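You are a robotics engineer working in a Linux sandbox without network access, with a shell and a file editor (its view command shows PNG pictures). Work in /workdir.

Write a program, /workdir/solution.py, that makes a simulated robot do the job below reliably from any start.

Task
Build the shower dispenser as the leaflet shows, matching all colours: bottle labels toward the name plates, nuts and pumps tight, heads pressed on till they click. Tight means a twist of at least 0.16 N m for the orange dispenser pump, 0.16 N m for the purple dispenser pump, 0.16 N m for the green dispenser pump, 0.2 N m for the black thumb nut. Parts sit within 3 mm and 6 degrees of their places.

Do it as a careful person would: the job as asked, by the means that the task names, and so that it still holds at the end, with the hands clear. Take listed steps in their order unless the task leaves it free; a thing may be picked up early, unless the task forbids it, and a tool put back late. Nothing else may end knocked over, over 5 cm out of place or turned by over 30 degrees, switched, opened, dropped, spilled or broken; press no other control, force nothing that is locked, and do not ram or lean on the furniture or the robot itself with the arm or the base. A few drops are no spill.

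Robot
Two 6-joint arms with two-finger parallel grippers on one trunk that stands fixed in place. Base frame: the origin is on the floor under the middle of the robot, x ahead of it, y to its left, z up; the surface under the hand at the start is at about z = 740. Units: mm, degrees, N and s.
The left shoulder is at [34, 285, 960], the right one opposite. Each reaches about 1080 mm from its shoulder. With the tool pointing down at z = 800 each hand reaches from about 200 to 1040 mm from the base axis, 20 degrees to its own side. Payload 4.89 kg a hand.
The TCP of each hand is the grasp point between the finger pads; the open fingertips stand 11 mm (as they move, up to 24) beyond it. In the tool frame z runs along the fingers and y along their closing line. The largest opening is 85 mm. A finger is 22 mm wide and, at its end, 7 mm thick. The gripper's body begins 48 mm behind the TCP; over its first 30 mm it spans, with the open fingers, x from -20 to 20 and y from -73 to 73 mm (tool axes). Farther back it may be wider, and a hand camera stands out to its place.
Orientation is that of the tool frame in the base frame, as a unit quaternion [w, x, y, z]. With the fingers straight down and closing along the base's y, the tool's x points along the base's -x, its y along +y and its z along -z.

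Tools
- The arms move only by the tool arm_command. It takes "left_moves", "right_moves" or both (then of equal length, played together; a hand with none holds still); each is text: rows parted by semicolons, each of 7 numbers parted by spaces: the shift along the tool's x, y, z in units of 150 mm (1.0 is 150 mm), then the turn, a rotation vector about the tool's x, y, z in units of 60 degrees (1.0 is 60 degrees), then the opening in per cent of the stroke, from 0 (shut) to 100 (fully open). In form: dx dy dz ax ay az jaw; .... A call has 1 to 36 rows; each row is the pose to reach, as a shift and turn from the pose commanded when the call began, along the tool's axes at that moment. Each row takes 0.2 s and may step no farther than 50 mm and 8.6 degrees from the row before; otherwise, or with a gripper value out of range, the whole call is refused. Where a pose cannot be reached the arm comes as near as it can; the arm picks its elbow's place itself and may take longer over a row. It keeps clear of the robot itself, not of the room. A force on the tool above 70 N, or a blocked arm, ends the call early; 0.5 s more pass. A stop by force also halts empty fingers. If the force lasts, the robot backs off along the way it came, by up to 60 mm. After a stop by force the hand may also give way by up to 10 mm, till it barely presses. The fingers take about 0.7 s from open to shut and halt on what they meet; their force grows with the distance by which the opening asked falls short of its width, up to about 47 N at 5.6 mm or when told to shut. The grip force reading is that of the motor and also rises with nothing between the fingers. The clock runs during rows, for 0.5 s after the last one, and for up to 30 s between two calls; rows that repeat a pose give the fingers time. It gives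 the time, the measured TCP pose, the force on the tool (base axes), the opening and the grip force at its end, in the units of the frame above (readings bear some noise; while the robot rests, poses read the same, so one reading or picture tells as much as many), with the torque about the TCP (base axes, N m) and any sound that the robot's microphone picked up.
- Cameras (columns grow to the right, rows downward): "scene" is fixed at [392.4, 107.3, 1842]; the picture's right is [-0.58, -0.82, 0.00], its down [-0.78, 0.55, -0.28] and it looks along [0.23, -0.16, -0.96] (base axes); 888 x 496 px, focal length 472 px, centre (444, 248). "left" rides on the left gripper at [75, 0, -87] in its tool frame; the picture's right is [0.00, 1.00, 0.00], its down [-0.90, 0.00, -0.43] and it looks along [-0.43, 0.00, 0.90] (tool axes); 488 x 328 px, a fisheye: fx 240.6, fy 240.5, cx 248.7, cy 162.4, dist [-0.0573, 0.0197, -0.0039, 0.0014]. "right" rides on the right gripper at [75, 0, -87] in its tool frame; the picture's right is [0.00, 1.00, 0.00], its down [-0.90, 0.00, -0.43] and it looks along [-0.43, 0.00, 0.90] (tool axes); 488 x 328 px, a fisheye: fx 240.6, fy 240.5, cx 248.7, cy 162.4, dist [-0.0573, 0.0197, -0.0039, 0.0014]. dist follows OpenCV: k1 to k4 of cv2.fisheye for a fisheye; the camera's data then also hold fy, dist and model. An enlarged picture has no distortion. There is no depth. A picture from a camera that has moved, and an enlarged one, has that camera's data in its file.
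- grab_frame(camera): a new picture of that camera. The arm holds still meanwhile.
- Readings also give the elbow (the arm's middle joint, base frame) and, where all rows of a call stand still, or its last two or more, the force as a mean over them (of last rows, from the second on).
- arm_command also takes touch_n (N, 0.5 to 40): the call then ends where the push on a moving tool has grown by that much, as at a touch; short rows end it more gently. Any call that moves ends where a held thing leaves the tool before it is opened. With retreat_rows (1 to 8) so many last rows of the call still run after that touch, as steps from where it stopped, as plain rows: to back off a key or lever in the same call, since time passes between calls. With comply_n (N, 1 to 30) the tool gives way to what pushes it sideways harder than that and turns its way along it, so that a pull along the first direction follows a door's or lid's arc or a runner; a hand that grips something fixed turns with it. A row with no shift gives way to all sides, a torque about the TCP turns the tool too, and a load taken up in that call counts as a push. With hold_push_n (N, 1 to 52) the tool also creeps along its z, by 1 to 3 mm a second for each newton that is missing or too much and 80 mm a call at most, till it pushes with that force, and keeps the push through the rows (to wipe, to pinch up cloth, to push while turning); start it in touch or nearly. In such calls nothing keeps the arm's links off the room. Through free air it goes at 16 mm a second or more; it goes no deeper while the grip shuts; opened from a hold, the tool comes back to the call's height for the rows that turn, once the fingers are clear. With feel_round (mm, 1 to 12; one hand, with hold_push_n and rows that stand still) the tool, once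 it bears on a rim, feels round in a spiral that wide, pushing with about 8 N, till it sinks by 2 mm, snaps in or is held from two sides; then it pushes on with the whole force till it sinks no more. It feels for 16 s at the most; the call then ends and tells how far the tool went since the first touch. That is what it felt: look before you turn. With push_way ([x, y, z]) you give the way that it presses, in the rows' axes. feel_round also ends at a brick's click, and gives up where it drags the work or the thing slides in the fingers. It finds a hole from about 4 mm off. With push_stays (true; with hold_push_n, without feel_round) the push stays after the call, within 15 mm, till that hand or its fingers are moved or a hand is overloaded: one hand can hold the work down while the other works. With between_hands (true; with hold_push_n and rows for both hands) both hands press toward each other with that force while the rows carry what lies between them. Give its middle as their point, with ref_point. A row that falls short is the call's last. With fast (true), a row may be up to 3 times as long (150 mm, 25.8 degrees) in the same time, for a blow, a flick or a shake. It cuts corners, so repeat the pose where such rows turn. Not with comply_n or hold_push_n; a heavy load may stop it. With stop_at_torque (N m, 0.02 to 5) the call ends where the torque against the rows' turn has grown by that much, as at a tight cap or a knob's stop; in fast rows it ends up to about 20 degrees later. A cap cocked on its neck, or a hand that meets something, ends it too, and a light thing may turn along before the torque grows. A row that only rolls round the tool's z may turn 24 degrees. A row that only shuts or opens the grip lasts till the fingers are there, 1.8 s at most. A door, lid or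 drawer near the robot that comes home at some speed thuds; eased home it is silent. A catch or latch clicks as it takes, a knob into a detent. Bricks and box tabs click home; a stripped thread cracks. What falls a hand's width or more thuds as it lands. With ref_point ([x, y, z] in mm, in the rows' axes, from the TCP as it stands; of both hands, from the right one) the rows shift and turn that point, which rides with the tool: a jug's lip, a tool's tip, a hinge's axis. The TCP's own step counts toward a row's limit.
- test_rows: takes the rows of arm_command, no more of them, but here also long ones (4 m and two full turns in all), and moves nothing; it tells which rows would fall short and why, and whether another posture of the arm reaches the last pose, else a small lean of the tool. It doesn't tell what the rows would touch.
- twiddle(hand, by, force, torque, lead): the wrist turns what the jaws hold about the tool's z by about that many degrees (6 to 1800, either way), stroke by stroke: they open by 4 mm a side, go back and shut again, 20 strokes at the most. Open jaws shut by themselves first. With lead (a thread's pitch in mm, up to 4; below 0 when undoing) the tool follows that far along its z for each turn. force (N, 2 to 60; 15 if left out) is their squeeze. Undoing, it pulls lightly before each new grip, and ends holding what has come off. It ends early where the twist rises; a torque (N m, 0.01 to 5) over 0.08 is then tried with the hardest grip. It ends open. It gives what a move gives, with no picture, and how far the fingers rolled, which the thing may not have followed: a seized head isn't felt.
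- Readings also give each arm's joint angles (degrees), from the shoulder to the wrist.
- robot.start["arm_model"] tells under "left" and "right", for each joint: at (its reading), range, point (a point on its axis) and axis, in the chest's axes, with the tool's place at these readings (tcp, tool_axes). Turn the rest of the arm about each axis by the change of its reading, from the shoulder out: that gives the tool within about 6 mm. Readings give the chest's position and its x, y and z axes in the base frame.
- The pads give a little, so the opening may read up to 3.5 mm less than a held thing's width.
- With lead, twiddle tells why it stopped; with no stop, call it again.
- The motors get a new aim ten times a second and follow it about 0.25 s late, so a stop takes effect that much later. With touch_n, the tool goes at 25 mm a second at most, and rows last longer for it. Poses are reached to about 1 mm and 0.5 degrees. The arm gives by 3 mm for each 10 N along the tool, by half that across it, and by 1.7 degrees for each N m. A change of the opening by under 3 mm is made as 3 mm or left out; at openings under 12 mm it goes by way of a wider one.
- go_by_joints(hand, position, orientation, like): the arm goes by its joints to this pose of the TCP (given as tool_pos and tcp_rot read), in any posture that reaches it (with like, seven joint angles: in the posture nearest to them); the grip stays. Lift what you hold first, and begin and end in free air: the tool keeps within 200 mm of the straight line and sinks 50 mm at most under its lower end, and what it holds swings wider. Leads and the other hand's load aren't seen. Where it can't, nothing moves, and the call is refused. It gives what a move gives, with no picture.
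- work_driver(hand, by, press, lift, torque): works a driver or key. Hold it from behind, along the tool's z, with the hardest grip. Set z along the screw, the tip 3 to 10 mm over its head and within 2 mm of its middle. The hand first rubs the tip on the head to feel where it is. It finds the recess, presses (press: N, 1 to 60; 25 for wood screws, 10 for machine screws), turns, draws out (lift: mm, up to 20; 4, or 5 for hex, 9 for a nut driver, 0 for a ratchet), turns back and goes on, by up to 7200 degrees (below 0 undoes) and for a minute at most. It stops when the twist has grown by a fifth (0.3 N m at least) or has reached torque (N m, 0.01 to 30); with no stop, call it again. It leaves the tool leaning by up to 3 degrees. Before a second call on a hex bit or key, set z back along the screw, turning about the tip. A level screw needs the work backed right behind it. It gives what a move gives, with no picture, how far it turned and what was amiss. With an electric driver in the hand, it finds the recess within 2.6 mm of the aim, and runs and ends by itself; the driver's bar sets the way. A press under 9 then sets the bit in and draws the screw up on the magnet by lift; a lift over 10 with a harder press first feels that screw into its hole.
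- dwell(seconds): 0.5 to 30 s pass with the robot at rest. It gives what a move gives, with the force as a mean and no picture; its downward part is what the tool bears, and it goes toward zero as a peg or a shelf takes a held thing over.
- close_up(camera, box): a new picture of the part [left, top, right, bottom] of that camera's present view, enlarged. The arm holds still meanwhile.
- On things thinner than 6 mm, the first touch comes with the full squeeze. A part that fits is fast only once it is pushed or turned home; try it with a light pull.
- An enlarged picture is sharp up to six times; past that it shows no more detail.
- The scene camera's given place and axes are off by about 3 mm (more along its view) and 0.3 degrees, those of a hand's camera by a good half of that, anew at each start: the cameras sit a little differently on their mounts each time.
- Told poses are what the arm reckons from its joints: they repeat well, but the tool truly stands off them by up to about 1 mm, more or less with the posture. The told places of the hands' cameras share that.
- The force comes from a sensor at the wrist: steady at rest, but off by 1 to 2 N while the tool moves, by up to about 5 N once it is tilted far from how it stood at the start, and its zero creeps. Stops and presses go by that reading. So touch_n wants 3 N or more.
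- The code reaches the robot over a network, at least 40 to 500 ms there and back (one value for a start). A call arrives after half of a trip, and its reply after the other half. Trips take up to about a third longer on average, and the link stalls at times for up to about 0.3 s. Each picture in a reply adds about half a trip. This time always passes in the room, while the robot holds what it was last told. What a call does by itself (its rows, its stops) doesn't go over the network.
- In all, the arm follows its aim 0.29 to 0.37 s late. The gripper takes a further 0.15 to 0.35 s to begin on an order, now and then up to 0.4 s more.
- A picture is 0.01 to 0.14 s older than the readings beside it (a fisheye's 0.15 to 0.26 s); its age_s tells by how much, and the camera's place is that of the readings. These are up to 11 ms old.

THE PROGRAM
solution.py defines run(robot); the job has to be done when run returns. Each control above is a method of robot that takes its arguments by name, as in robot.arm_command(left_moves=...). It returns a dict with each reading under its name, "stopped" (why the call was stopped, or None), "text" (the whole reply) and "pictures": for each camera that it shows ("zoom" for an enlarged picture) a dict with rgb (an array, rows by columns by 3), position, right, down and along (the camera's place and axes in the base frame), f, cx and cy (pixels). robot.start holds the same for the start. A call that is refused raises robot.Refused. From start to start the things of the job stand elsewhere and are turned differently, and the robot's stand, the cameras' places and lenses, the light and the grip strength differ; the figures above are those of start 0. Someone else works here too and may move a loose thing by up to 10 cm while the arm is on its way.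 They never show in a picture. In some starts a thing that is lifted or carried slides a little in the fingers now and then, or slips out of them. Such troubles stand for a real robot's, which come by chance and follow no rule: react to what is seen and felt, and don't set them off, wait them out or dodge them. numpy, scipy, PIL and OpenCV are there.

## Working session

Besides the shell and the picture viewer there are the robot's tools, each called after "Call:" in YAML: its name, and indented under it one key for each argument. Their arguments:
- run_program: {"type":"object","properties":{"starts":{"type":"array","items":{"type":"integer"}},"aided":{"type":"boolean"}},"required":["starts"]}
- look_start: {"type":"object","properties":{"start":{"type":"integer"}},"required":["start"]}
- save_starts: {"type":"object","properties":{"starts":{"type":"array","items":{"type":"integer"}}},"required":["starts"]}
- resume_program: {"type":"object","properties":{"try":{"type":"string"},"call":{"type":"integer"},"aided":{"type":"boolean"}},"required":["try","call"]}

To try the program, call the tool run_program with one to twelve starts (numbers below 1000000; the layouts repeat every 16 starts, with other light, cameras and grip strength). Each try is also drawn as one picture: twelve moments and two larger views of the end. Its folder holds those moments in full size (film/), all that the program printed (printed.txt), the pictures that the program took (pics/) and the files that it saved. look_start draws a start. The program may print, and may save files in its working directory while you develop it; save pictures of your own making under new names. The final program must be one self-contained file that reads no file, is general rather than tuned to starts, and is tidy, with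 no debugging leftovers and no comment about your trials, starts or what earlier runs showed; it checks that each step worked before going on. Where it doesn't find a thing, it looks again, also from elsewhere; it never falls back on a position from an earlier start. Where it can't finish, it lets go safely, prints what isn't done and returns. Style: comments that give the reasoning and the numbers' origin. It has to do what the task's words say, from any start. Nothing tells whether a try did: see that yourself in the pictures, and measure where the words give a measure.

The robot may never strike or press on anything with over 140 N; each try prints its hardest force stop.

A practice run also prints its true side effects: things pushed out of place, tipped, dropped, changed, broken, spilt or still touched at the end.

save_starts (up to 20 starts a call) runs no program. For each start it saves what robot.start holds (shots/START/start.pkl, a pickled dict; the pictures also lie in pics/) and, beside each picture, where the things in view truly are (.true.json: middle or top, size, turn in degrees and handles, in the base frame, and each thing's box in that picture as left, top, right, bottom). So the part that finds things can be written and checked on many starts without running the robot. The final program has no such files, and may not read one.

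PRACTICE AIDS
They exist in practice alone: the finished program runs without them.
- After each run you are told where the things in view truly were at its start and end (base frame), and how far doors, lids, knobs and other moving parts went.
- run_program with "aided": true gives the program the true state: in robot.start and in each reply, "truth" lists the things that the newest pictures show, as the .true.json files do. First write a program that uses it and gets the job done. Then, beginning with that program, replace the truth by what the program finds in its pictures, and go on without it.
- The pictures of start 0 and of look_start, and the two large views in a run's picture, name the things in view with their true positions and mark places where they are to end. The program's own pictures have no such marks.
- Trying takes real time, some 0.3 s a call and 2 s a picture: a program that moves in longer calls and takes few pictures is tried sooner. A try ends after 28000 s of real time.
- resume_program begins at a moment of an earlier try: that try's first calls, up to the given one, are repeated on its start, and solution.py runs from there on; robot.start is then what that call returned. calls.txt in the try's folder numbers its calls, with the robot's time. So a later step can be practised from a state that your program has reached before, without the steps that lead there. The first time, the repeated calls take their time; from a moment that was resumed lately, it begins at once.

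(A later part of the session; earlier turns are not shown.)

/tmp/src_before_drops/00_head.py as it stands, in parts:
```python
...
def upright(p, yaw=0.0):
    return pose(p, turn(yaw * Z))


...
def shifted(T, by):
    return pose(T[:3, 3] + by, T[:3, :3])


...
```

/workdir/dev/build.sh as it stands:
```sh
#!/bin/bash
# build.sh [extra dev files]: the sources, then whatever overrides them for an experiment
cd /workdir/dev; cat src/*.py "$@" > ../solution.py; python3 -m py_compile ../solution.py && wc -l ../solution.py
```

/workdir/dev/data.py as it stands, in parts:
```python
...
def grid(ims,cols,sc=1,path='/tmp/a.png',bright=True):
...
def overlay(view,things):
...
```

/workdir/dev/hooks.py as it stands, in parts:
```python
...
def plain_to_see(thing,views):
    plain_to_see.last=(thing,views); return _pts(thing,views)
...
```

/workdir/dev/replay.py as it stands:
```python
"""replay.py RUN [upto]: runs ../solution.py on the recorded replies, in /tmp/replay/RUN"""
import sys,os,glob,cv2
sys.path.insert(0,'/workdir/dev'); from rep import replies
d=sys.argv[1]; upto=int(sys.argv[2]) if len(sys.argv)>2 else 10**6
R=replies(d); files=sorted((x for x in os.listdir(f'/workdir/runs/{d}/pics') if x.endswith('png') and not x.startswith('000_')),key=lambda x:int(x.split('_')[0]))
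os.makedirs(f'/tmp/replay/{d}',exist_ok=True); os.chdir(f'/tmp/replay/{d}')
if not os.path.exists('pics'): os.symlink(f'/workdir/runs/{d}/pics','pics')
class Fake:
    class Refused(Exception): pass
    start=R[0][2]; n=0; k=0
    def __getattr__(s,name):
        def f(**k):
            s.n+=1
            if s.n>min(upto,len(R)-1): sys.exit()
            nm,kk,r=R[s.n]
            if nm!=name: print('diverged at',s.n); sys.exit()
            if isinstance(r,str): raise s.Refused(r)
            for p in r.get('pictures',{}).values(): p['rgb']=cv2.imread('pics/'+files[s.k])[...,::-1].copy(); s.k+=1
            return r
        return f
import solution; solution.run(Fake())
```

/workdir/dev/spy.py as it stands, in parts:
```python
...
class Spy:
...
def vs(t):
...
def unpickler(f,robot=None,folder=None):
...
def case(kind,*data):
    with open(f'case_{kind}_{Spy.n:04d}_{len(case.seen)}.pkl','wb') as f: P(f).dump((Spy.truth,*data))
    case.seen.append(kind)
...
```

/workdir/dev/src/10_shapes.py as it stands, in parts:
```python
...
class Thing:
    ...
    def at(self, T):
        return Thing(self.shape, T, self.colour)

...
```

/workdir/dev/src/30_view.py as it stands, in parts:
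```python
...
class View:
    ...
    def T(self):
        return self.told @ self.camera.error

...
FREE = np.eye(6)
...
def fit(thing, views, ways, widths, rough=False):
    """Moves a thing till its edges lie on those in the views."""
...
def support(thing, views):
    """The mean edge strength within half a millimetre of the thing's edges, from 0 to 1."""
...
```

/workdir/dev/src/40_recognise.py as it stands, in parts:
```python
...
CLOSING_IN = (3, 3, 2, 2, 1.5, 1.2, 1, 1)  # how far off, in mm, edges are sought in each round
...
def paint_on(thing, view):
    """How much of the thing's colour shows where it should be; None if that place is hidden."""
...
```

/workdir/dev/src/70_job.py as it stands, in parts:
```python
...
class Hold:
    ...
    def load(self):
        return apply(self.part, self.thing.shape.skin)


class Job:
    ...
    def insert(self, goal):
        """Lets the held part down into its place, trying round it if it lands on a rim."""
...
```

```bash
cd /workdir; cat dev/src/50_plan.py; grep -n "left nut" runs/024_start104/dev.txt | head -30
```

```text
# ---------------------------------------------------------------------------------------------
# Planning grips and ways
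# ---------------------------------------------------------------------------------------------

def cheapest(options, *stages, patience=60):
    """Best-first search over (cost, option) pairs.

    Each stage turns an option into further pairs, whose costs add up. Gives the cheapest option
    that passes all stages, or None; the last stage, the slow one, is tried only so often.
    """
    order = itertools.count()
    heap = [(cost, next(order), 0, option) for cost, option in options]
    heapq.heapify(heap)
    while heap:
        cost, _, level, option = heapq.heappop(heap)
        if level == len(stages):
            return option
        patience -= level == len(stages) - 1
        if patience < 0:
            break
        for extra, refined in stages[level](option):
            heapq.heappush(heap, (cost + extra, next(order), level + 1, refined))
    return None


class Obstacles:
    """The blocks of many things, stacked so that all are tested at once."""

    def __init__(self, things):
        pairs = [(thing.T, block) for thing in things for block in thing.shape.blocks]
        self.R = np.array([T[:3, :3] for T, _ in pairs])
        self.centre = np.array([apply(T, block.centre) for T, block in pairs])
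        self.half = np.array([block.half for _, block in pairs])
        self.radius = np.array([block.radius for _, block in pairs])
        self.extent = (np.abs(self.R) @ self.half[..., None])[..., 0]

    def gaps(self, points, horizon=35.0):
        """Each point's distance from the nearest block, up to the horizon."""
        near = np.all((self.centre + self.extent > points.min(0) - horizon)
                      & (self.centre - self.extent < points.max(0) + horizon), axis=1)
        local = (points - self.centre[near, None]) @ self.R[near]
        return box_distance(local, self.half[near, None], self.radius[near, None]).min(0, initial=horizon)

    def hand_gap(self, T, opening):
        points, padding = hand_skin(round(opening))
        return (self.gaps(apply(T, points)) - padding).min()

    def arm_gap(self, arm, T):
        """The arm's joint housings are about 120 mm across."""
        balls = arm.solve(T).balls
        return -np.inf if balls is None else self.gaps(balls, 95.0).min() - 60


@functools.lru_cache(None)
def hand_skin(opening):
    """Points on the gripper, and how much each is padded for the coarser spacing farther back."""
    fingers = finger_blocks(opening)
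    groups = [(skin(fingers[0::3], 6), 0), (skin(fingers[1::3], 8), 1),
              (skin(fingers[2::3], 12), 2), (skin(HAND_BODY, 18), 5)]
    return np.vstack([p for p, _ in groups]), np.concatenate([np.full(len(p), pad) for p, pad in groups])


def route(arm, obstacles, floor, start, end, openings, load=None):
    """A clear way, straight up, across and straight down, as (cost, its three corners) or None.

    openings are those on the way up and after it; load holds points of what the hand carries,
    in the tool frame. The way across keeps 150 mm over the floor where the arm can: that clears
    a bottle which someone has put elsewhere.
    """
    body = hand_skin(round(openings[1]))[0]
    body = body if load is None else np.vstack([body, load])

    def gap(T, opening=openings[1], loaded=load is not None):
        carried = obstacles.gaps(apply(T, load)).min() if loaded else np.inf
        return min(obstacles.hand_gap(T, opening), obstacles.arm_gap(arm, T), carried)

    def rises(low, high, opening):
        least = min(gap(low, opening, False) - 0.5, 0.5)
        poses = np.linspace(low, high, int((high - low)[2, 3] / 15) + 2)
        return all(gap(T, opening, False) > least for T in poses)

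    best = None
    for level in (150, 170, 200, 240, 290, 135, 110, 85, 60):
        a, b = (shifted(T, max(0, floor + level - apply(T, body)[:, 2].min()) * Z) for T in (start, end))
        lifts = arm.solve(a).spare > min(0.8, arm.solve(start).spare - 0.1)
        if not (lifts and arm.reaches(b) and gap(b) > 10):
            continue
        needed = np.clip(gap(a) - 1, 2, 10)  # a hand that starts in a tight spot has to get out
        across = gap(a) > needed and arm.line(a, b, 25, 12, spare=0.5)
        if not across:
            continue
        least = min(gap(T) for T in [a] + across)
        cost = 2 * max(0, 25 - least) + 0.1 * max(0, 150 - level)
        if (least > needed and (best is None or cost < best[0])
                and rises(start, a, openings[0]) and rises(end, b, openings[1])):
            best = cost, (a, b, end)
            if least > 25:
                break
    return best


# Where the pads may bear on each part: the middle of a line along an axis, half of that line's
# length, the width there, the closing direction, how far that may be turned about the axis, a
# cost, that axis, and how far under the width the opening may read.
# A bottle's flat faces square it to the hand, so they come before its neck. A head that lies on
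# its side can only be stood up by its back and the tip of its nozzle.
Pinch = collections.namedtuple("Pinch", "point span width across play cost axis give", defaults=(Z, 4.0))
PINCHES = {
    BOTTLE: [Pinch(vec(0, 0, 78), 12, 44, X, 0, 0), Pinch(vec(0, 0, 78), 12, 44, Y, 0, 0),
             Pinch(vec(0, 0, 109), 10, 22.5, X, 90, 12)],
    SPACER: [Pinch(vec(0, 0, 84), 10, 15, X, 90, 0)],
    BAR: [Pinch(vec(0, 0, 4), 4, 40, X, 0, 0)],
    NUT: [Pinch(vec(0, 0, 9), 5, 26, X, 90, 0)],
    PUMP: [Pinch(vec(0, 0, 9.5), 7, 33, X, 90, 0)],
    HEAD: [Pinch(vec(0, 0, 9.5), 7, 21, Y, 22, 0), Pinch(vec(7.1, 0, 15), 3, 35.3, X, 18, 25)],
}
# How low the fingertips may be on a part that is fitted, in its own frame. They clear the
# bottles' shoulders under the bar, and the bar under the nuts and pumps, by 3 mm and more.
LOWEST_TIP = {BAR: 0.5, PUMP: 3.5}

# G is the tool's pose in the part's frame, up the part's direction that is to be on top when it
# is put down, and back how far the tool retreats along its z to get clear of the part.
Grip = collections.namedtuple("Grip", "G width give up back")
UPRIGHT, ON_ITS_SIDE, AS_IT_LIES = range(3)  # how a part is put down


def long_axis(shape):
    return Y if shape is BAR else Z


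def rough_pinches(thing):
    """Wherever two flat pads would hold a thing as it lies, if it may settle between them."""
    points, up = skin(thing.shape.blocks, 2), thing.T[2, :3]
    boxy = thing.shape in (BAR, BOTTLE)  # these squeeze out of a grip on their corners
    level = [turn(a * Z) @ X @ thing.T[:3, :3] for a in range(0, 180, 15) if not boxy]
    square = [X, Y, Z, unit(np.cross(up, long_axis(thing.shape)))]
    for across in level + [v for v in square if abs(v @ up) < 0.7 < norm(v)]:
        along = unit(np.cross(up, across))
        for offset in range(-60, 61, 12):
            band = points[abs((points - thing.shape.bulk) @ along - offset) < 11]
            if len(band) > 50:
                depths = band @ across
                a, b = (band[abs(depths - end) < 0.8].mean(0) for end in (depths.min(), depths.max()))
                width, skew = np.ptp(depths), norm(np.cross(b - a, across))
                if 7 < width < 65 and skew < min(0.3 * width, 7):  # within the pads' friction
                    yield Pinch((a + b) / 2, 3, width, across, 0, 2 * skew + abs(offset) / 4,
                                np.cross(across, along), width - 3)


def closing_directions(thing, pinch):
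    """Directions, in the thing's frame, along which the pads may close on a pinch."""
    up, beside = thing.T[2, :3], np.cross(pinch.axis, pinch.across)
    level = heading((up @ beside, -up @ pinch.across)) if abs(up @ pinch.axis) < 0.998 else 0
    best = np.clip(wrap(level, 180), -pinch.play, pinch.play)
    spins = {best, 0} | {a for a in best + np.arange(-165, 180, 15) if -pinch.play <= a <= pinch.play}
    return [(sign * turn(a * pinch.axis) @ pinch.across, a) for a in spins for sign in (1, -1)]


def grips(thing, obstacles, pinches, leans, lay):
    """(cost, grip) pairs for a thing, with the tool at these angles to the pinches' axes.

    For each way to turn the tool, it is shifted till the pads cover most of the pinch while
    the fingertips stay off the table, here and where the thing is put down.
    """
    depth, aside = (a.ravel() for a in np.meshgrid((15, 11, 8, 6, 4.5, 3, 1.5, 0), (0, 3, -3, 6, -6, 9, -9)))
    for pinch in pinches:
        along = np.linspace(-pinch.span, pinch.span, 9)
        corners = np.array([(x, s * (pinch.width / 2 + y), 0) for x in (-11, 11) for y in (0, 14) for s in (1, -1)])
        for (closing, spin), lean in itertools.product(closing_directions(thing, pinch), leans):
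            approach = turn(lean * closing) @ -pinch.axis
            R = np.array([np.cross(closing, approach), closing, approach]).T
            side = np.cross(closing, Z)
            up = {UPRIGHT: Z, ON_ITS_SIDE: side * np.sign(-approach @ side), AS_IT_LIES: thing.T[2, :3]}[lay]
            steepness = np.degrees(np.arccos(np.clip([-approach @ thing.T[2, :3], -approach @ up], -1, 1)))
            if steepness.max() > (91 if thing.shape is BOTTLE else 68):
                continue
            tips = pinch.point + depth[:, None] * approach + aside[:, None] * R[:, 0]
            inside = np.minimum(depth[:, None] - along * (approach @ pinch.axis),
                                11 - abs(along * (R[:, 0] @ pinch.axis) - aside[:, None]))
            cover = ramp(inside, 0, 4).mean(1)
            ends = tips[:, None] + corners @ R.T
            here = obstacles.gaps(apply(thing.T, ends).reshape(-1, 3)).reshape(len(tips), -1).min(1)
            sole = (thing.shape.points @ up).min() + 3
            there = 3 + (ends @ up).min(1) - (LOWEST_TIP.get(thing.shape, sole) if lay == UPRIGHT else sole)
            spare = np.minimum(here, there)
            cost = (30 * (1 - cover) + 8 * np.maximum(3 - spare, 0) + 0.4 * abs(aside) - 0.1 * depth
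                    + np.where((cover < 0.35) | (spare < 1.2), np.inf, 0))
            if np.isfinite(cost.min()):
                G = pose(tips[cost.argmin()] - tip_reach(pinch.width) * approach, R)
                local = apply(inverse(G), thing.shape.points)
                back = min(tip_reach(pinch.width) - local[:, 2].min() + 15, 75)
                skew = 0.2 * abs(spin) if pinch.play < 90 else 0
                yield (cost.min() + pinch.cost + skew + (steepness ** 2).sum() / 150 + 6 * (lean != 0),
                       Grip(G, pinch.width, pinch.give, up, back))


def backed_off(T, by):
    return shifted(T, -by * T[:3, 2])


# goal is the part's pose when it is let go, opening the one with which the fingers go round it.
Plan = collections.namedtuple("Plan", "arm thing grip opening goal")
LET_GO = 9.0  # how much wider than a part the fingers open to leave it


def plan_move(arms, ground, others, floor, options, goals):
    """The best way to move a thing, or None.

    options are (cost, (thing, grip)) pairs; goals gives (cost, pose) pairs for a grip.
    Room to the side is worth a cost; the fingertips are meant to come close to the ground.
    """
    room, everything, ground = Obstacles(others), Obstacles(ground + others), Obstacles(ground)

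    def crowding(arm, T, grip, opening):
        """The cost of gripping or letting go at T; infinite if the hand has no room."""
        ready = backed_off(T, grip.back)
        if not (arm.reaches(T) and arm.reaches(ready)):
            return np.inf
        stances = ((T, grip.width), (T, opening), ((T + ready) / 2, opening), (ready, opening))
        gap = min(room.hand_gap(*stance) for stance in stances)
        if (min(gap, ground.hand_gap(T, grip.width), ground.hand_gap(T, opening)) < 1
                or min(everything.arm_gap(arm, T), everything.arm_gap(arm, ready)) < 12):
            return np.inf
        return (3 * max(0, 9 - gap) + abs(arm.solve(T).roll) / 30 + norm(T[:3, 3] - arm.shoulder) / 30
                + arm.dislike(T))

    def take(option):
        thing, grip = option
        T = thing.T @ grip.G
        if Obstacles([thing]).hand_gap(T, grip.width + 6) > 0:
            for arm in arms:
                cost, opening = min((crowding(arm, T, grip, grip.width + spare) + extra, grip.width + spare)
                                    for spare, extra in ((16, 0), (9, 8)))
                if np.isfinite(cost):
                    yield cost, Plan(arm, thing, grip, opening, None)

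    def put(plan):
        for cost, goal in goals(plan.grip):
            cost += crowding(plan.arm, goal @ plan.grip.G, plan.grip, plan.grip.width + LET_GO)
            if np.isfinite(cost):
                yield cost + norm(turn_of(goal[:3, :3] @ plan.thing.T[:3, :3].T)) / 40, plan._replace(goal=goal)

    def carry(plan):
        arm, thing, grip, opening, goal = plan
        load = apply(inverse(grip.G), thing.shape.skin)
        way = route(arm, everything, floor, thing.T @ grip.G, goal @ grip.G, [grip.width] * 2, load)
        ready = backed_off(thing.T @ grip.G, grip.back)
        if way and route(arm, everything, floor, ready, ready, [opening] * 2):
            yield way[0], plan

    return cheapest(options, take, put, carry, patience=1200)


# T is the tool's pose with its shut fingertips behind a thing, way the shift that follows.
Shove = collections.namedtuple("Shove", "arm T way")


def plan_shove(arms, ground, others, floor, thing):
    """How shut fingertips can push a thing to where it has more room, or None.

    It only keeps its course if it is pushed lengthwise, with the flat back of a finger.
    """
    room, everything, itself = Obstacles(others), Obstacles(ground + others), Obstacles([thing])
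    body, course = apply(thing.T, skin(thing.shape.blocks, 3)), heading(thing.T[:3, :3] @ long_axis(thing.shape))
    tips = np.array([(x, y, tip_reach(0)) for x in (-11, 11) for y in (-8, 8)])

    def openness(shift):
        return room.gaps(vec(*thing.middle[:2], floor + 60)[None] + shift, 110.0)[0]

    def ways():
        for ahead in (turn(a * Z) @ X for a in (course, course + 180)):
            front = body[body @ ahead > (body @ ahead).max() - 25]
            for length in range(5, 165, 5):
                beyond = vec(*thing.middle[:2], floor - 30) + (length + 50) * ahead
                if room.gaps(front + length * ahead).min() < -1.5 or everything.gaps(beyond[None])[0] > 0:
                    break
                if length % 20 == 0 and openness(length * ahead) > openness(0) + 5:
                    yield 0.1 * length - openness(length * ahead), length * ahead

    def stances(way):
        ahead, beside = unit(way), unit(np.cross(Z, way))
        rear = body[body @ ahead < (body @ ahead).min() + 2].mean(0)
        for yaw, lean, aside in itertools.product((90, -90), (0, 15, -15, 35, -35, 55, -55), (0, 7, -7)):
            R = tool_down(rear, heading(way) + yaw, lean * ahead)[:3, :3]
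            lowest = tips[tips @ R[2] < (tips @ R[2]).min() + 0.5].mean(0)
            for height in (rear[2] - 2, floor + 2.5):  # low is better: what leans may sink on the way
                T = pose(vec(*rear[:2], height) - 20 * ahead + aside * beside - R @ lowest, R)
                cost = 0.3 * abs(lean) + abs(aside) + 3 * (height - floor)
                yield cost, Shove(None, T, way + 12 * ahead)  # a fingertip is 8 mm thick

    def has_room(shove):
        end = shifted(shove.T, shove.way)
        entry = [backed_off(shove.T, back) for back in (0, 15, 30, 50)]
        path = [*entry, *np.linspace(shove.T, end, 9), *(backed_off(end, back) for back in (25, 50))]
        if all(itself.hand_gap(T, 0) > 2 for T in entry) and all(everything.hand_gap(T, 0) > 1.5 for T in path):
            for arm in arms:
                if all(arm.reaches(T) and everything.arm_gap(arm, T) > 12 for T in path):
                    yield norm(thing.middle - arm.shoulder) / 30 + arm.dislike(shove.T), shove._replace(arm=arm)

    def has_route(shove):
        ready = [backed_off(T, 50) for T in (shove.T, shifted(shove.T, shove.way))]
        if all(route(shove.arm, everything, floor, T, T, [0, 0]) for T in ready):
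            yield 0, shove

    return cheapest(ways(), stances, has_room, has_route)


115: 297    701 ===== left nut
168: 404   1265 ===== left nut
199: 473   1427 ===== left nut
225: 528   1555 ===== left nut
330: 828   2343 ===== left nut
```

```bash
cd /workdir; awk '$1>=297' runs/024_start104/dev.txt | cut -c1-230 | head -90; cat runs/024_start104/printed.txt | head -40
```

```text
 297    701 inspect lock bar: high 0.2 turned 0.2 -bar (631.7 110.3 853.4) yaw 0.6 tilt 0.2 | err (0.7 0.3 0.4) dyaw 0.6 ttilt 0 sup 0.84 paint 
 297    701 ===== left nut
 301    709 recognise bla-nut (632.0 348.8 755.4) yaw 156.9 tilt 1.4 | err (1.0 -0.2 -0.6) ttilt 0 sup 0.56 cpu 2.6
 301    709 measure left bla-nut (631.4 348.9 756.2) yaw 157.0 tilt 0.0 | err (0.4 -0.1 0.2) ttilt 0 sup 0.56 cpu 2.9
 301    709 plan left w 26 open 42 tip (0.0 0.0 3.0) yaw/lean 7 0 -> 0 0
 305    720 measure_seat (630.5 212.9 857.2) yaw 0.5 vs nominal (-0.9 -2.0 0.0) sup 0.57
 313    736 watch w 26.0  sup 0.57 bla-nut (632.4 348.9 756.2) yaw 152.2 tilt 0.3 | err (1.4 -0.1 0.2) ttilt 0
 315    740 watch w 26.0  sup 0.68 bla-nut (630.6 212.7 906.2) yaw 150.7 tilt 0.3 | err (1.6 -0.3 0.2) ttilt 1
 318    748    . arm_ l [630.5, 213.2, 895.5] F [-0.7, -0.3, 0.7] w 26.0 
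 318    748 lower 4.3
 320    749 watch w 26.0  sup 0.69 bla-nut (630.7 213.0 879.6) yaw 150.7 tilt 0.2 | err (0.7 0.0 0.6) ttilt 0
 322    755    . arm_ l [631.3, 213.4, 891.5] F [-0.5, -0.2, 1.3] w 26.0 
 322    755 lower 0.3
 323    821    . twid l [631.4, 214.1, 888.3] F [-0.3, -0.3, 0.7] w 38.9 fingers rolled: 1060.0|strokes: 7
 324    885    . twid l [631.0, 213.6, 886.5] F [-1.0, -0.4, 0.8] w 38.9 fingers rolled: 900.0|strokes: 6
 325    921    . twid l [630.5, 213.8, 886.3] F [-0.4, -0.2, 1.1] w 38.4 fingers rolled: 202.0|strokes: 4|stopped: the twist at the wrist rose to the torque asked for
 331    931   ! inspect it sits askew
 331    931 ===== right nut
 335    938 recognise no bla-nut at (630.5 213.3 864.5)
 335    938 measure left None sup 0.00
 340    951 recognise bla-nut (547.2 -295.5 752.6) yaw -89.9 tilt 90.3 | err (-0.8 0.5 0.6) ttilt 90 sup 0.70 cpu 2.6
 340    951 measure right bla-nut (547.2 -295.5 752.6) yaw -89.9 tilt 90.3 | err (-0.8 0.5 0.6) ttilt 90 sup 0.70 cpu 3.0
 340    951 plan none
 340    951 plan none
 340    951 move_aside 0 False
 340    951 plan right w 26 open 42 tip (8.0 -0.7 9.0) yaw/lean 85 0 -> -0 0
 348    973 watch w 24.1  sup 0.61 bla-nut (545.6 -295.8 752.5) yaw -90.2 tilt 90.6 | err (-0.4 0.2 0.5) ttilt 90
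 350    978 watch w 24.1  sup 0.69 bla-nut (525.4 -139.2 910.4) yaw -174.4 tilt 90.2 | err (0.4 -0.2 0.4) ttilt 90
 353    991    . arm_ r [522.9, -140.3, 778.6] F [0.1, -0.1, 1.2] w 24.1 
 353    991 lower -0.4
 355    995 move_aside 1 True cpu 2.3
 355    995 ===== right nut
 359   1003 recognise bla-nut (524.9 -140.3 761.9) yaw -176.5 tilt 90.4 | err (-0.1 0.7 0.9) ttilt 90 sup 0.70 cpu 2.3
 359   1003 measure right bla-nut (524.9 -140.3 761.9) yaw -176.5 tilt 90.4 | err (-0.1 0.7 0.9) ttilt 90 sup 0.70 cpu 2.5
 359   1003 plan none
 359   1003 plan right w 26 open 42 tip (4.3 -0.3 13.4) yaw/lean -0 30 -> -64 60
 367   1022 watch w 24.1  sup 0.72 bla-nut (523.5 -139.9 761.9) yaw -177.1 tilt 90.5 | err (-1.5 0.1 0.9) ttilt 90
 369   1029 watch w 24.1 SLIP (0.6 0.5) (1.9) sup 0.72 bla-nut (524.5 -139.3 907.1) yaw 119.9 tilt 1.6 | err (0.5 -0.3 2.1) ttilt 0
 372   1042    . arm_ r [531.4, -154.4, 777.2] F [1.0, -0.4, 0.4] w 24.1 
 372   1042 lower 1.9
 374   1045 move_aside 0 True
 374   1045 ===== right nut
 378   1055 recognise bla-nut (523.9 -139.5 756.1) yaw 108.0 tilt 0.2 | err (-0.1 0.5 0.1) ttilt 0 sup 0.69 cpu 2.7
 378   1055 measure right bla-nut (523.9 -139.4 756.2) yaw 108.4 tilt 0.0 | err (-0.1 0.6 0.2) ttilt 0 sup 0.69 cpu 3.0
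 378   1055 plan right w 26 open 42 tip (0.0 0.0 3.0) yaw/lean 18 0 -> 60 0
 382   1068 measure_seat (630.6 5.8 857.2) yaw 0.5 vs nominal (-2.6 -1.1 0.0) sup 0.65
 390   1086 watch w 25.2  sup 0.63 bla-nut (523.8 -138.9 756.2) yaw 107.8 tilt 0.2 | err (-0.2 0.1 0.2) ttilt 0
 392   1090 watch w 25.2  sup 0.67 bla-nut (630.2 7.4 905.6) yaw 150.8 tilt 0.1 | err (0.2 0.4 -0.4) ttilt 0
 395   1098    . arm_ r [630.4, 5.9, 891.3] F [-0.3, -0.5, -0.1] w 25.2 
 395   1098 lower 0.0
 396   1164    . twid r [630.1, 5.6, 889.3] F [-0.2, 0.7, 0.7] w 38.1 fingers rolled: 1090.0|strokes: 7
 397   1228    . twid r [630.1, 5.7, 886.6] F [0.1, 0.2, -0.2] w 38.4 fingers rolled: 900.0|strokes: 6
 398   1256    . twid r [630.3, 5.7, 886.1] F [0.1, -0.1, 0.0] w 37.2 fingers rolled: 142.0|strokes: 3|stopped: the twist at the wrist rose to the torque asked for
 404   1265 inspect right nut: high -0.0 turned 0.0 bla-nut (630.5 5.7 864.2) yaw -3.3 tilt 0.4 | err (0.5 -0.3 0.2) ttilt 0 sup 0.76 paint [0.86, 0.98]
 404   1265 ===== left nut
 413   1285   changes
 415   1292   examine (-63.1 -244.3 10.0) 22.19526718357965
 419   1301 recognise no bla-nut at (521.3 -134.1 759.2)
 419   1301   examine (19.3 -80.6 110.8) 22.19526718357965
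 423   1309 recognise no bla-nut at (604.0 29.5 860.0)
 423   1309   examine (-38.6 -404.3 1.4) 22.19526718357965
 427   1318 recognise no bla-nut at (545.6 -294.2 750.6)
 427   1318   examine (43.2 239.5 10.4) 22.19526718357965
 432   1332 recognise no bla-nut at (628.2 349.5 759.6)
 432   1332   examine (39.5 105.2 115.7) 22.19526718357965
 436   1340 recognise bla-nut (633.1 215.8 860.3) yaw -111.4 tilt 30.4 | err (3.1 2.8 -3.7) ttilt 0 sup 0.53
 436   1340 survey loose 7 missing [] cpu 7.3
 436   1340   truth black thumb nut -52.0 0 rel (45.2 103.0 114.8)
 436   1340   truth black thumb nut 121.0 0 rel (45.4 -104.0 114.8)
 440   1348 recognise no bla-nut at (632.9 215.4 861.2)
 440   1348 measure left None sup 0.41
 450   1372   changes
 452   1379   examine (-62.5 -244.3 10.1) 22.19526718357965
 456   1388 recognise no bla-nut at (521.9 -134.1 759.3)
 456   1388   examine (19.3 -81.0 110.9) 22.19526718357965
 460   1396 recognise no bla-nut at (603.9 29.0 860.1)
 460   1396   examine (-39.0 -404.6 1.3) 22.19526718357965
 464   1405 recognise no bla-nut at (545.2 -294.4 750.5)
 464   1405   examine (42.8 240.4 10.1) 22.19526718357965
 469   1419 recognise no bla-nut at (627.8 350.4 759.3)
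 469   1419   examine (39.3 105.2 115.7) 22.19526718357965
 473   1427 recognise bla-nut (630.9 213.2 864.0) yaw -120.3 tilt 0.5 | err (0.9 0.2 -0.0) ttilt 0 sup 0.74
 473   1427 survey loose 7 missing [] cpu 7.4
 473   1427   truth black thumb nut -52.0 0 rel (45.2 103.0 114.8)
 473   1427   truth black thumb nut 121.0 0 rel (45.4 -104.0 114.8)
 473   1427 ===== left nut
 477   1436 recognise no bla-nut at (630.9 213.2 864.9)
 477   1436 measure left None sup 0.00
 487   1461   changes
 489   1467   examine (-62.7 -244.2 10.1) 22.19526718357965
left nut: it sits askew
left nut: it is not to be found
left nut: it is not to be found
Traceback (most recent call last):
  File "solution.py", line 441, in call
    self.read(getattr(self.robot, control)(**arguments))
              ~~~~~~~~~~~~~~~~~~~~~~~~~~~~^^^^^^^^^^^^^
  File "solution.py", line 2339, in f
    if Spy.clock>LIMIT and not hasattr(Spy,'over'): Spy.over=1; raise TimeoutError
                                                                ^^^^^^^^^^^^^^^^^^
TimeoutError

clock 2703.4 calls 965
```

```bash
cd /workdir; awk '$1>=520' runs/024_start104/dev.txt | cut -c1-200 | grep -v "examine\|recognise no" | head -80; ls runs/024_start104/ | grep -v case_ | head -50; ls runs/024_start104 | grep "case_.*_03[23]"
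```

```text
 522   1542 watch w 25.2  sup 0.58 bla-nut (633.6 216.9 860.2) yaw -109.0 tilt 31.8 | err (3.6 2.9 -3.8) ttilt 0
 524   1546 watch w 24.4 SLIP (-4.4 2.9) (-16.8) sup 0.71 bla-nut (475.7 321.0 901.7) yaw -150.5 tilt 16.5 | err (3.7 1.0 -6.3) ttilt 18
 526   1551    . arm_ l [490.8, 323.3, 920.1] F [-1.1, -1.8, -10.2] w 24.4 
 526   1551 lower 139.6
 528   1555 move_aside 0 True
 528   1555 ===== left nut
 532   1562 measure left None sup 0.31 cpu 2.6
 566   1653   changes
 678   1949 survey loose 6 missing ['bla-nut'] cpu 48.0
 678   1949   truth black thumb nut -99.0 0 rel (-81.0 218.8 114.8)
 678   1949   truth black thumb nut 91.0 0 rel (-185.8 38.7 114.8)
 708   2026   changes
 828   2343 survey loose 6 missing ['bla-nut'] cpu 51.3
 828   2343   truth black thumb nut -99.0 0 rel (-81.0 218.8 114.8)
 828   2343   truth black thumb nut 91.0 0 rel (-185.8 38.7 114.8)
 828   2343 ===== left nut
 862   2433   changes
 965   2703 Traceback (most recent call last):
  File "solution.py", line 2476, in run
    try: _run(Spy(robot))
         ~~~~^^^^^^^^^^^^
  File "solution.py", line 2303, in run
    job.build()
    ~~~~~~~~~^^
  File "solution.py", line 2297, in build
    all(self.do_stage(stage) for stage in stages(self.bench.colours))
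    ~~~^^^^^^^^^^^^^^^^^^^^^^^^^^^^^^^^^^^^^^^^^^^^^^^^^^^^^^^^^^^^^^
  File "solution.py", line 2297, in <genexpr>
    all(self.do_stage(stage) for stage in stages(self.bench.colours))
        ~~~~~~~~~~~~~^^^^^^^
  File "solution.py", line 2282, in do_stage
    self.fit_part(step)
    ~~~~~~~~~~~~~^^^^^^
  File "solution.py", line 2472, in fit_part
    return _fit_part(self,step)
  File "solution.py", line 2258, in fit_part
    elif self.place(step):
         ~~~~~~~~~~^^^^^^
  File "solution.py", line 2118, in place
    thing = bench.locate(step.shape, step.colour, nominal[:3, 3])
  File "solution.py", line 1841, in locate
    self.survey([(shape, colour)])
    ~~~~~~~~~~~^^^^^^^^^^^^^^^^^^^
  File "solution.py", line 2452, in survey
    Spy.truths=[]; _survey(self,wanted)
                   ~~~~~~~^^^^^^^^^^^^^
  File "solution.py", line 2363, in f
    try: r=old(*a,**k)
           ~~~^^^^^^^^
  File "solution.py", line 1835, in survey
    self.follow_colours([self.wide_view(arm, stance)])
    ~~~~~~~~~~~~~~~~~~~^^^^^^^^^^^^^^^^^^^^^^^^^^^^^^^
  File "solution.py", line 1788, in follow_colours
                       ~~~~~~~~~~~~^^^^^^^^^^^^^^^^^^^^^^^^^^^^^^^^^^^^^^^^^^
                                                                          ~~~^^^^^^^^^^^^^^^^^^^^^^^^^^^^^^
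    views = self.study(self.nearest_arm(point), ball(point, radius))
  File "solution.py", line 1600, in study
    self.travel(arm, self.viewpoint(arm, points, screens, [v.eye for v in views], facing))
    ~~~~~~~~~~~^^^^^^^^^^^^^^^^^^^^^^^^^^^^^^^^^^^^^^^^^^^^^^^^^^^^^^^^^^^^^^^^^^^^^^^^^^^
  File "solution.py", line 1533, in travel
    arm.go(*way, opening=opening)
    ~~~~~~^^^^^^^^^^^^^^^^^^^^^^^
  File "solution.py", line 482, in go
    if not self.move(*way, **options):
           ~~~~~~~~~^^^^^^^^^^^^^^^^^
  File "solution.py", line 477, in move
    return self.play(rows, **options)
           ~~~~~~~~~^^^^^^^^^^^^^^^^^
  File "solution.py", line 457, in play
    self.call("arm_command", **{self.side + "_moves": ";".join(lines)}, **options)
    ~~~~~~~~~^^^^^^^^^^^^^^^^^^^^^^^^^^^^^^^^^^^^^^^^^^^^^^^^^^^^^^^^^^^^^^^^^^^^^
  File "solution.py", line 441, in call
    self.read(getattr(self.robot, control)(**arguments))
              ~~~~~~~~~~~~~~~~~~~~~~~~~~~~^^^^^^^^^^^^^
  File "solution.py", line 2339, in f
    if Spy.clock>LIMIT and not hasattr(Spy,'over'): Spy.over=1; raise TimeoutError
                                                                ^^^^^^^^^^^^^^^^^^
TimeoutError
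calls.txt
dev.txt
film
film.png
pics
printed.txt
replies.pkl
solution.py
state_104.pkl
state_150.pkl
state_181.pkl
state_222.pkl
state_250.pkl
state_297.pkl
state_331.pkl
state_355.pkl
state_374.pkl
state_404.pkl
state_473.pkl
state_528.pkl
state_75.pkl
state_828.pkl
case_rec_0335_47.pkl
case_watch_0320_46.pkl
```

```bash
cd /workdir; awk '$1<297' runs/024_start104/dev.txt | cut -c1-200 | grep "calibrate\|measure_seat\|inspect\|!" ; cat dev/cases.py | head -60; cat dev/data.py
```

```text
  20     51 calibrate left level 749.46 -bracket (631.0 110.2 810.0) yaw 0.3 tilt 0.0 | err (1.0 0.2 1.0) dyaw 0.3 ttilt 0 cam (-1.9 0.5 -3.7) (-1.7 4.0 -5.7)/10 sup 0.81 ('orange', 'purple', 'green')
  32     88 calibrate right level 748.93 -bracket (629.7 110.0 809.4) yaw -0.1 tilt 0.0 | err (-0.3 0.0 0.4) dyaw -0.1 ttilt 0 cam (0.4 0.5 -0.9) (0.3 0.6 0.0)/10 sup 0.81 ('orange', 'purple', 'green'
  85    219 measure_seat (631.6 168.2 754.2) yaw 179.7 vs nominal (0.0 0.0 0.0) sup 0.65
 104    266 inspect orange bottle: high -0.4 turned 0.7 ora-bottle (630.9 168.3 813.8) yaw -179.6 tilt 0.1 | err (-0.1 0.3 -0.2) dyaw 0.4 ttilt 0 sup 0.74 paint [0.89, 0.75]
 114    288 measure_seat (632.7 109.5 754.2) yaw 179.8 vs nominal (0.0 0.0 0.0) sup 0.67
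 150    364 inspect purple bottle: high -1.6 turned 3.9 pur-bottle (631.3 110.8 812.6) yaw -176.2 tilt 1.6 | err (0.3 0.8 -1.4) dyaw 3.8 ttilt 0 sup 0.59 paint [0.92, 0.93]
 161    391 measure_seat (631.1 50.6 754.2) yaw -179.7 vs nominal (0.0 0.0 0.0) sup 0.69
 181    446 inspect green bottle: high 0.1 turned -0.1 gre-bottle (630.2 51.7 814.3) yaw -179.7 tilt 0.2 | err (-0.8 0.7 0.3) dyaw 0.3 ttilt 0 sup 0.70 paint [0.79, 0.8]
 190    472 measure_seat (633.4 3.6 754.2) yaw 0.3 vs nominal (2.0 -1.0 0.0) sup 0.61
 222    543 inspect right spacer: high -1.4 turned 0.0 -spacer (631.7 5.5 800.3) yaw 0.6 tilt 1.3 | err (0.7 -0.5 -0.7) ttilt 0 sup 0.69 paint 
 231    568 measure_seat (631.4 213.6 754.2) yaw 0.3 vs nominal (1.3 1.0 0.0) sup 0.72
 250    613 inspect left spacer: high -2.7 turned 0.0 -spacer (630.1 215.0 799.0) yaw -28.9 tilt 1.0 | err (-0.9 1.0 -2.0) ttilt 0 sup 0.68 paint 
 258    630 measure_seat (632.3 110.9 849.2) yaw 0.5 vs nominal (0.0 0.0 0.0) sup 0.72
import sys,glob,os
sys.path.insert(0,'/workdir')
import solution as S
from solution import *
from data import grid,overlay
def cases(kind,pat='*'):
    for f in sorted(glob.glob(f'/workdir/runs/{pat}/case_{kind}_*.pkl')):
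        c=S.unpickler(open(f,'rb'),None,os.path.dirname(f)).load(); S.Spy.truth=c[0]
        yield (f.split('/')[-2]+':'+f.split('_')[-2],*c[1:])
import pickle,glob,numpy as np,cv2
def load(s,run='00[789]'):
    f=sorted(glob.glob(f'/workdir/runs/{run}_start{s}/log.pkl'))[-1]
    return pickle.load(open(f,'rb'))
def grid(ims,cols,sc=1,path='/tmp/a.png',bright=True):
    out=[]
    for im in ims:
        if bright: im=(np.clip(im/max(80,np.percentile(im,99.5)),0,1)**.75*255).astype('u1')
        out.append(cv2.resize(im,None,fx=sc,fy=sc,interpolation=cv2.INTER_AREA))
    h=max(i.shape[0] for i in out);w=max(i.shape[1] for i in out)
    M=np.zeros((h*((len(out)+cols-1)//cols),w*cols,3),'u1')
    for k,i in enumerate(out): M[k//cols*h:k//cols*h+i.shape[0],k%cols*w:k%cols*w+i.shape[1]]=i
    cv2.imwrite(path,M[...,::-1])
import sys; sys.path.insert(0,'/workdir')
def shape_of(n,S):
    for k,sh in (('bottle',S.BOTTLE),('spacer',S.SPACER),('bar',S.BAR),('nut',S.NUT),('head',S.HEAD),('dispenser pump',S.PUMP),('bracket',S.BRACKET)):
        if k in n: return sh
def box_centre(t):
    p=t.shape.points; return t.T[:3,:3]@((p.min(0)+p.max(0))/2)+t.T[:3,3]
def overlay(view,things):
    import solution as S
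    im=(np.clip(view.rgb/max(80,np.percentile(view.rgb,99.5)),0,1)**.75*255).astype('u1').copy()
    h=view.hidden(things[0].middle)
    im[h]=im[h]//2+np.array([60,0,0],'u1')
    for t in things:
        P,uv,n,o=S.edges(t,view)
        for p,q,oo in zip(uv,n,o):
            d=np.array([q[1],-q[0]])*2.5
            cv2.line(im,tuple(((p-d)*8).astype(int)),tuple(((p+d)*8).astype(int)),(255,0,0) if oo else (0,0,255),1,cv2.LINE_AA,3)
    return im
def mkviews(s,S,run='00[789]',cal=True):
    log,truth=load(s,run); cams={'left':S.Camera(),'right':S.Camera(),None:S.Camera()}
    B=np.array([*[t for t in truth if 'board' in t['name']][0]['centre'][:2],749]); out=[]; done=set()
    for tag,side,T,aim,w,c,tr in log:
        hand=[S.Thing(S.Shape(S.finger_blocks(w)+S.HAND_BODY[:1]),T)] if side else []
        v=S.View(c,cams[side],hand); out.append((tag,side,v)); v.truth=tr
        if side not in done:
            m=v.draw([S.Thing(S.BOARD,S.pose(B))]); cams[side].tint=np.median(v.chroma[m],0); done.add(side)
    for side in ('left','right') if cal else ():
        vs=[v.behind([]) for tag,sd,v in out if tag=='calib' and sd==side]
        bar=S.Thing(S.BAR,S.pose(B+S.BAR_AT)); br=S.Thing(S.BRACKET,S.pose(B+S.BRACKET_AT))
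        bar,=S.calibrate([bar],vs,cams[side],(4,3,2,1.5))
        br=br.at(S.shifted(bar.T,S.BRACKET_AT-S.BAR_AT)); br,q2=S.slide(br,vs,(3,3,0),.5)
        S.calibrate([bar,br],vs,cams[side],(1.5,1.2,1,1,1))
    return out,truth,B,cams
```

```bash
cd /workdir/dev; cat > /tmp/h.py <<'E'
_insp2=Job.inspect
def inspect(self,step):
    part=self.bench.fitted[step.name]
    try: return _insp2(self,step)
    except Trouble:
        t,v=plain_to_see.last; case('badinsp',part,v,t,self.bench.loose[-1]); raise
Job.inspect=inspect
E
./build.sh spy.py hooks.py /tmp/h.py; time python3 replay.py 024_start104 336; ls /tmp/replay/024_start104 | grep -v "watch\|state" | tail; tail -12 /tmp/replay/024_start104/dev.txt | cut -c1-200
```

```text
2485 ../solution.py
left nut: it sits askew
case_rec_0070_8.pkl
case_rec_0075_9.pkl
case_rec_0079_10.pkl
case_rec_0108_14.pkl
case_rec_0155_22.pkl
case_rec_0301_43.pkl
case_rec_0335_48.pkl
dev.txt
pics
replies.pkl
 318    748    . arm_ l [630.5, 213.2, 895.5] F [-0.7, -0.3, 0.7] w 26.0 
 318    748 lower 4.3
 320    749 watch w 26.0  sup 0.69 bla-nut (630.7 213.0 879.6) yaw 150.7 tilt 0.2 | err (0.7 0.0 0.6) ttilt 0
 322    755    . arm_ l [631.3, 213.4, 891.5] F [-0.5, -0.2, 1.3] w 26.0 
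 322    755 lower 0.3
 323    821    . twid l [631.4, 214.1, 888.3] F [-0.3, -0.3, 0.7] w 38.9 fingers rolled: 1060.0|strokes: 7
 324    885    . twid l [631.0, 213.6, 886.5] F [-1.0, -0.4, 0.8] w 38.9 fingers rolled: 900.0|strokes: 6
 325    921    . twid l [630.5, 213.8, 886.3] F [-0.4, -0.2, 1.1] w 38.4 fingers rolled: 202.0|strokes: 4|stopped: the twist at the wrist rose to the torque asked for
 331    931   ! inspect it sits askew
 331    931 ===== right nut
 335    938 recognise no bla-nut at (630.5 213.3 864.5)
 335    938 measure left None sup 0.00
real	0m39.570s
user	0m39.355s
sys	0m0.496s
```

```bash
cd /workdir/dev; cat > /tmp/t.py <<'E'
import sys,glob
sys.path.insert(0,'/workdir/dev')
from cases import *
f=glob.glob('/tmp/replay/024_start104/case_badinsp*')[0]
truth,part,v,t,seen=S.unpickler(open(f,'rb'),None,'/tmp/replay/024_start104').load(); S.Spy.truth=truth
print(vs(part)); print(vs(t),support(t,v)); print(vs(seen),support(seen,v))
c=[x for x in truth if 'nut' in x['name']]; print([(x['centre'],x['tilt']) for x in c])
good=part.at(shifted(part.T,(0.4,0.3,0)))
good=fit(good,v,FREE[:,:3],(1.5,1,1)); print(vs(good),support(good,v),[support(good,[x]) for x in v],[paint_on(good,x) for x in v])
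for up in np.arange(0,10,2):
    g=fit(part.at(part.T@upright(up*Z,0)),v,FREE,CLOSING_IN[2:]); print(up,vs(g),support(g,v),[support(g,[x]) for x in v],[paint_on(g,x) for x in v])
grid([overlay(x,[seen]) for x in v]+[overlay(x,[good]) for x in v]+[x.rgb for x in v],2,1.0)
E
python3 /tmp/t.py
```

```text
bla-nut (630.5 212.9 864.2) yaw 0.5 tilt 0.0 | err (0.5 -1.1 0.2) ttilt 0
bla-nut (630.3 213.3 863.6) yaw -7.2 tilt 8.1 | err (0.3 -0.7 -0.4) ttilt 0 0.6197611093521118
bla-nut (630.3 213.3 863.6) yaw -7.2 tilt 8.1 | err (0.3 -0.7 -0.4) ttilt 0 0.6197611093521118
[([630.0, 214.0, 864.0], 0), ([548.0, -296.0, 752.0], 90)]
bla-nut (631.1 213.2 863.6) yaw 0.5 tilt 0.0 | err (1.1 -0.8 -0.4) ttilt 0 0.6556164622306824 [0.7836549878120422, 0.5275779366493225] [0.971271812915802, 0.9405889511108398]
0 bla-nut (630.3 213.3 863.6) yaw -7.2 tilt 8.1 | err (0.3 -0.7 -0.4) ttilt 0 0.6197611093521118 [0.6541110277175903, 0.5854111313819885] [0.9437668323516846, 0.9505147337913513]
2 bla-nut (630.3 213.3 863.5) yaw -2.1 tilt 7.6 | err (0.3 -0.7 -0.5) ttilt 0 0.6076155304908752 [0.6234104037284851, 0.5918207168579102] [0.943195641040802, 0.951706051826477]
4 bla-nut (630.2 213.0 864.1) yaw -4.4 tilt 0.4 | err (0.2 -1.0 0.1) ttilt 0 0.5629101395606995 [0.430075079202652, 0.6957452893257141] [0.9082467555999756, 0.9472159743309021]
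6 bla-nut (630.2 212.8 864.4) yaw -8.3 tilt 0.5 | err (0.2 -1.2 0.4) ttilt 0 0.5467827916145325 [0.39836668968200684, 0.6951988935470581] [0.894305944442749, 0.9463232755661011]
8 bla-nut (631.4 213.1 873.6) yaw -3.3 tilt 5.8 | err (1.4 -0.9 9.6) ttilt 0 0.24329324066638947 [0.258539617061615, 0.22804683446884155] [0.7127277255058289, 0.8002456426620483]
```

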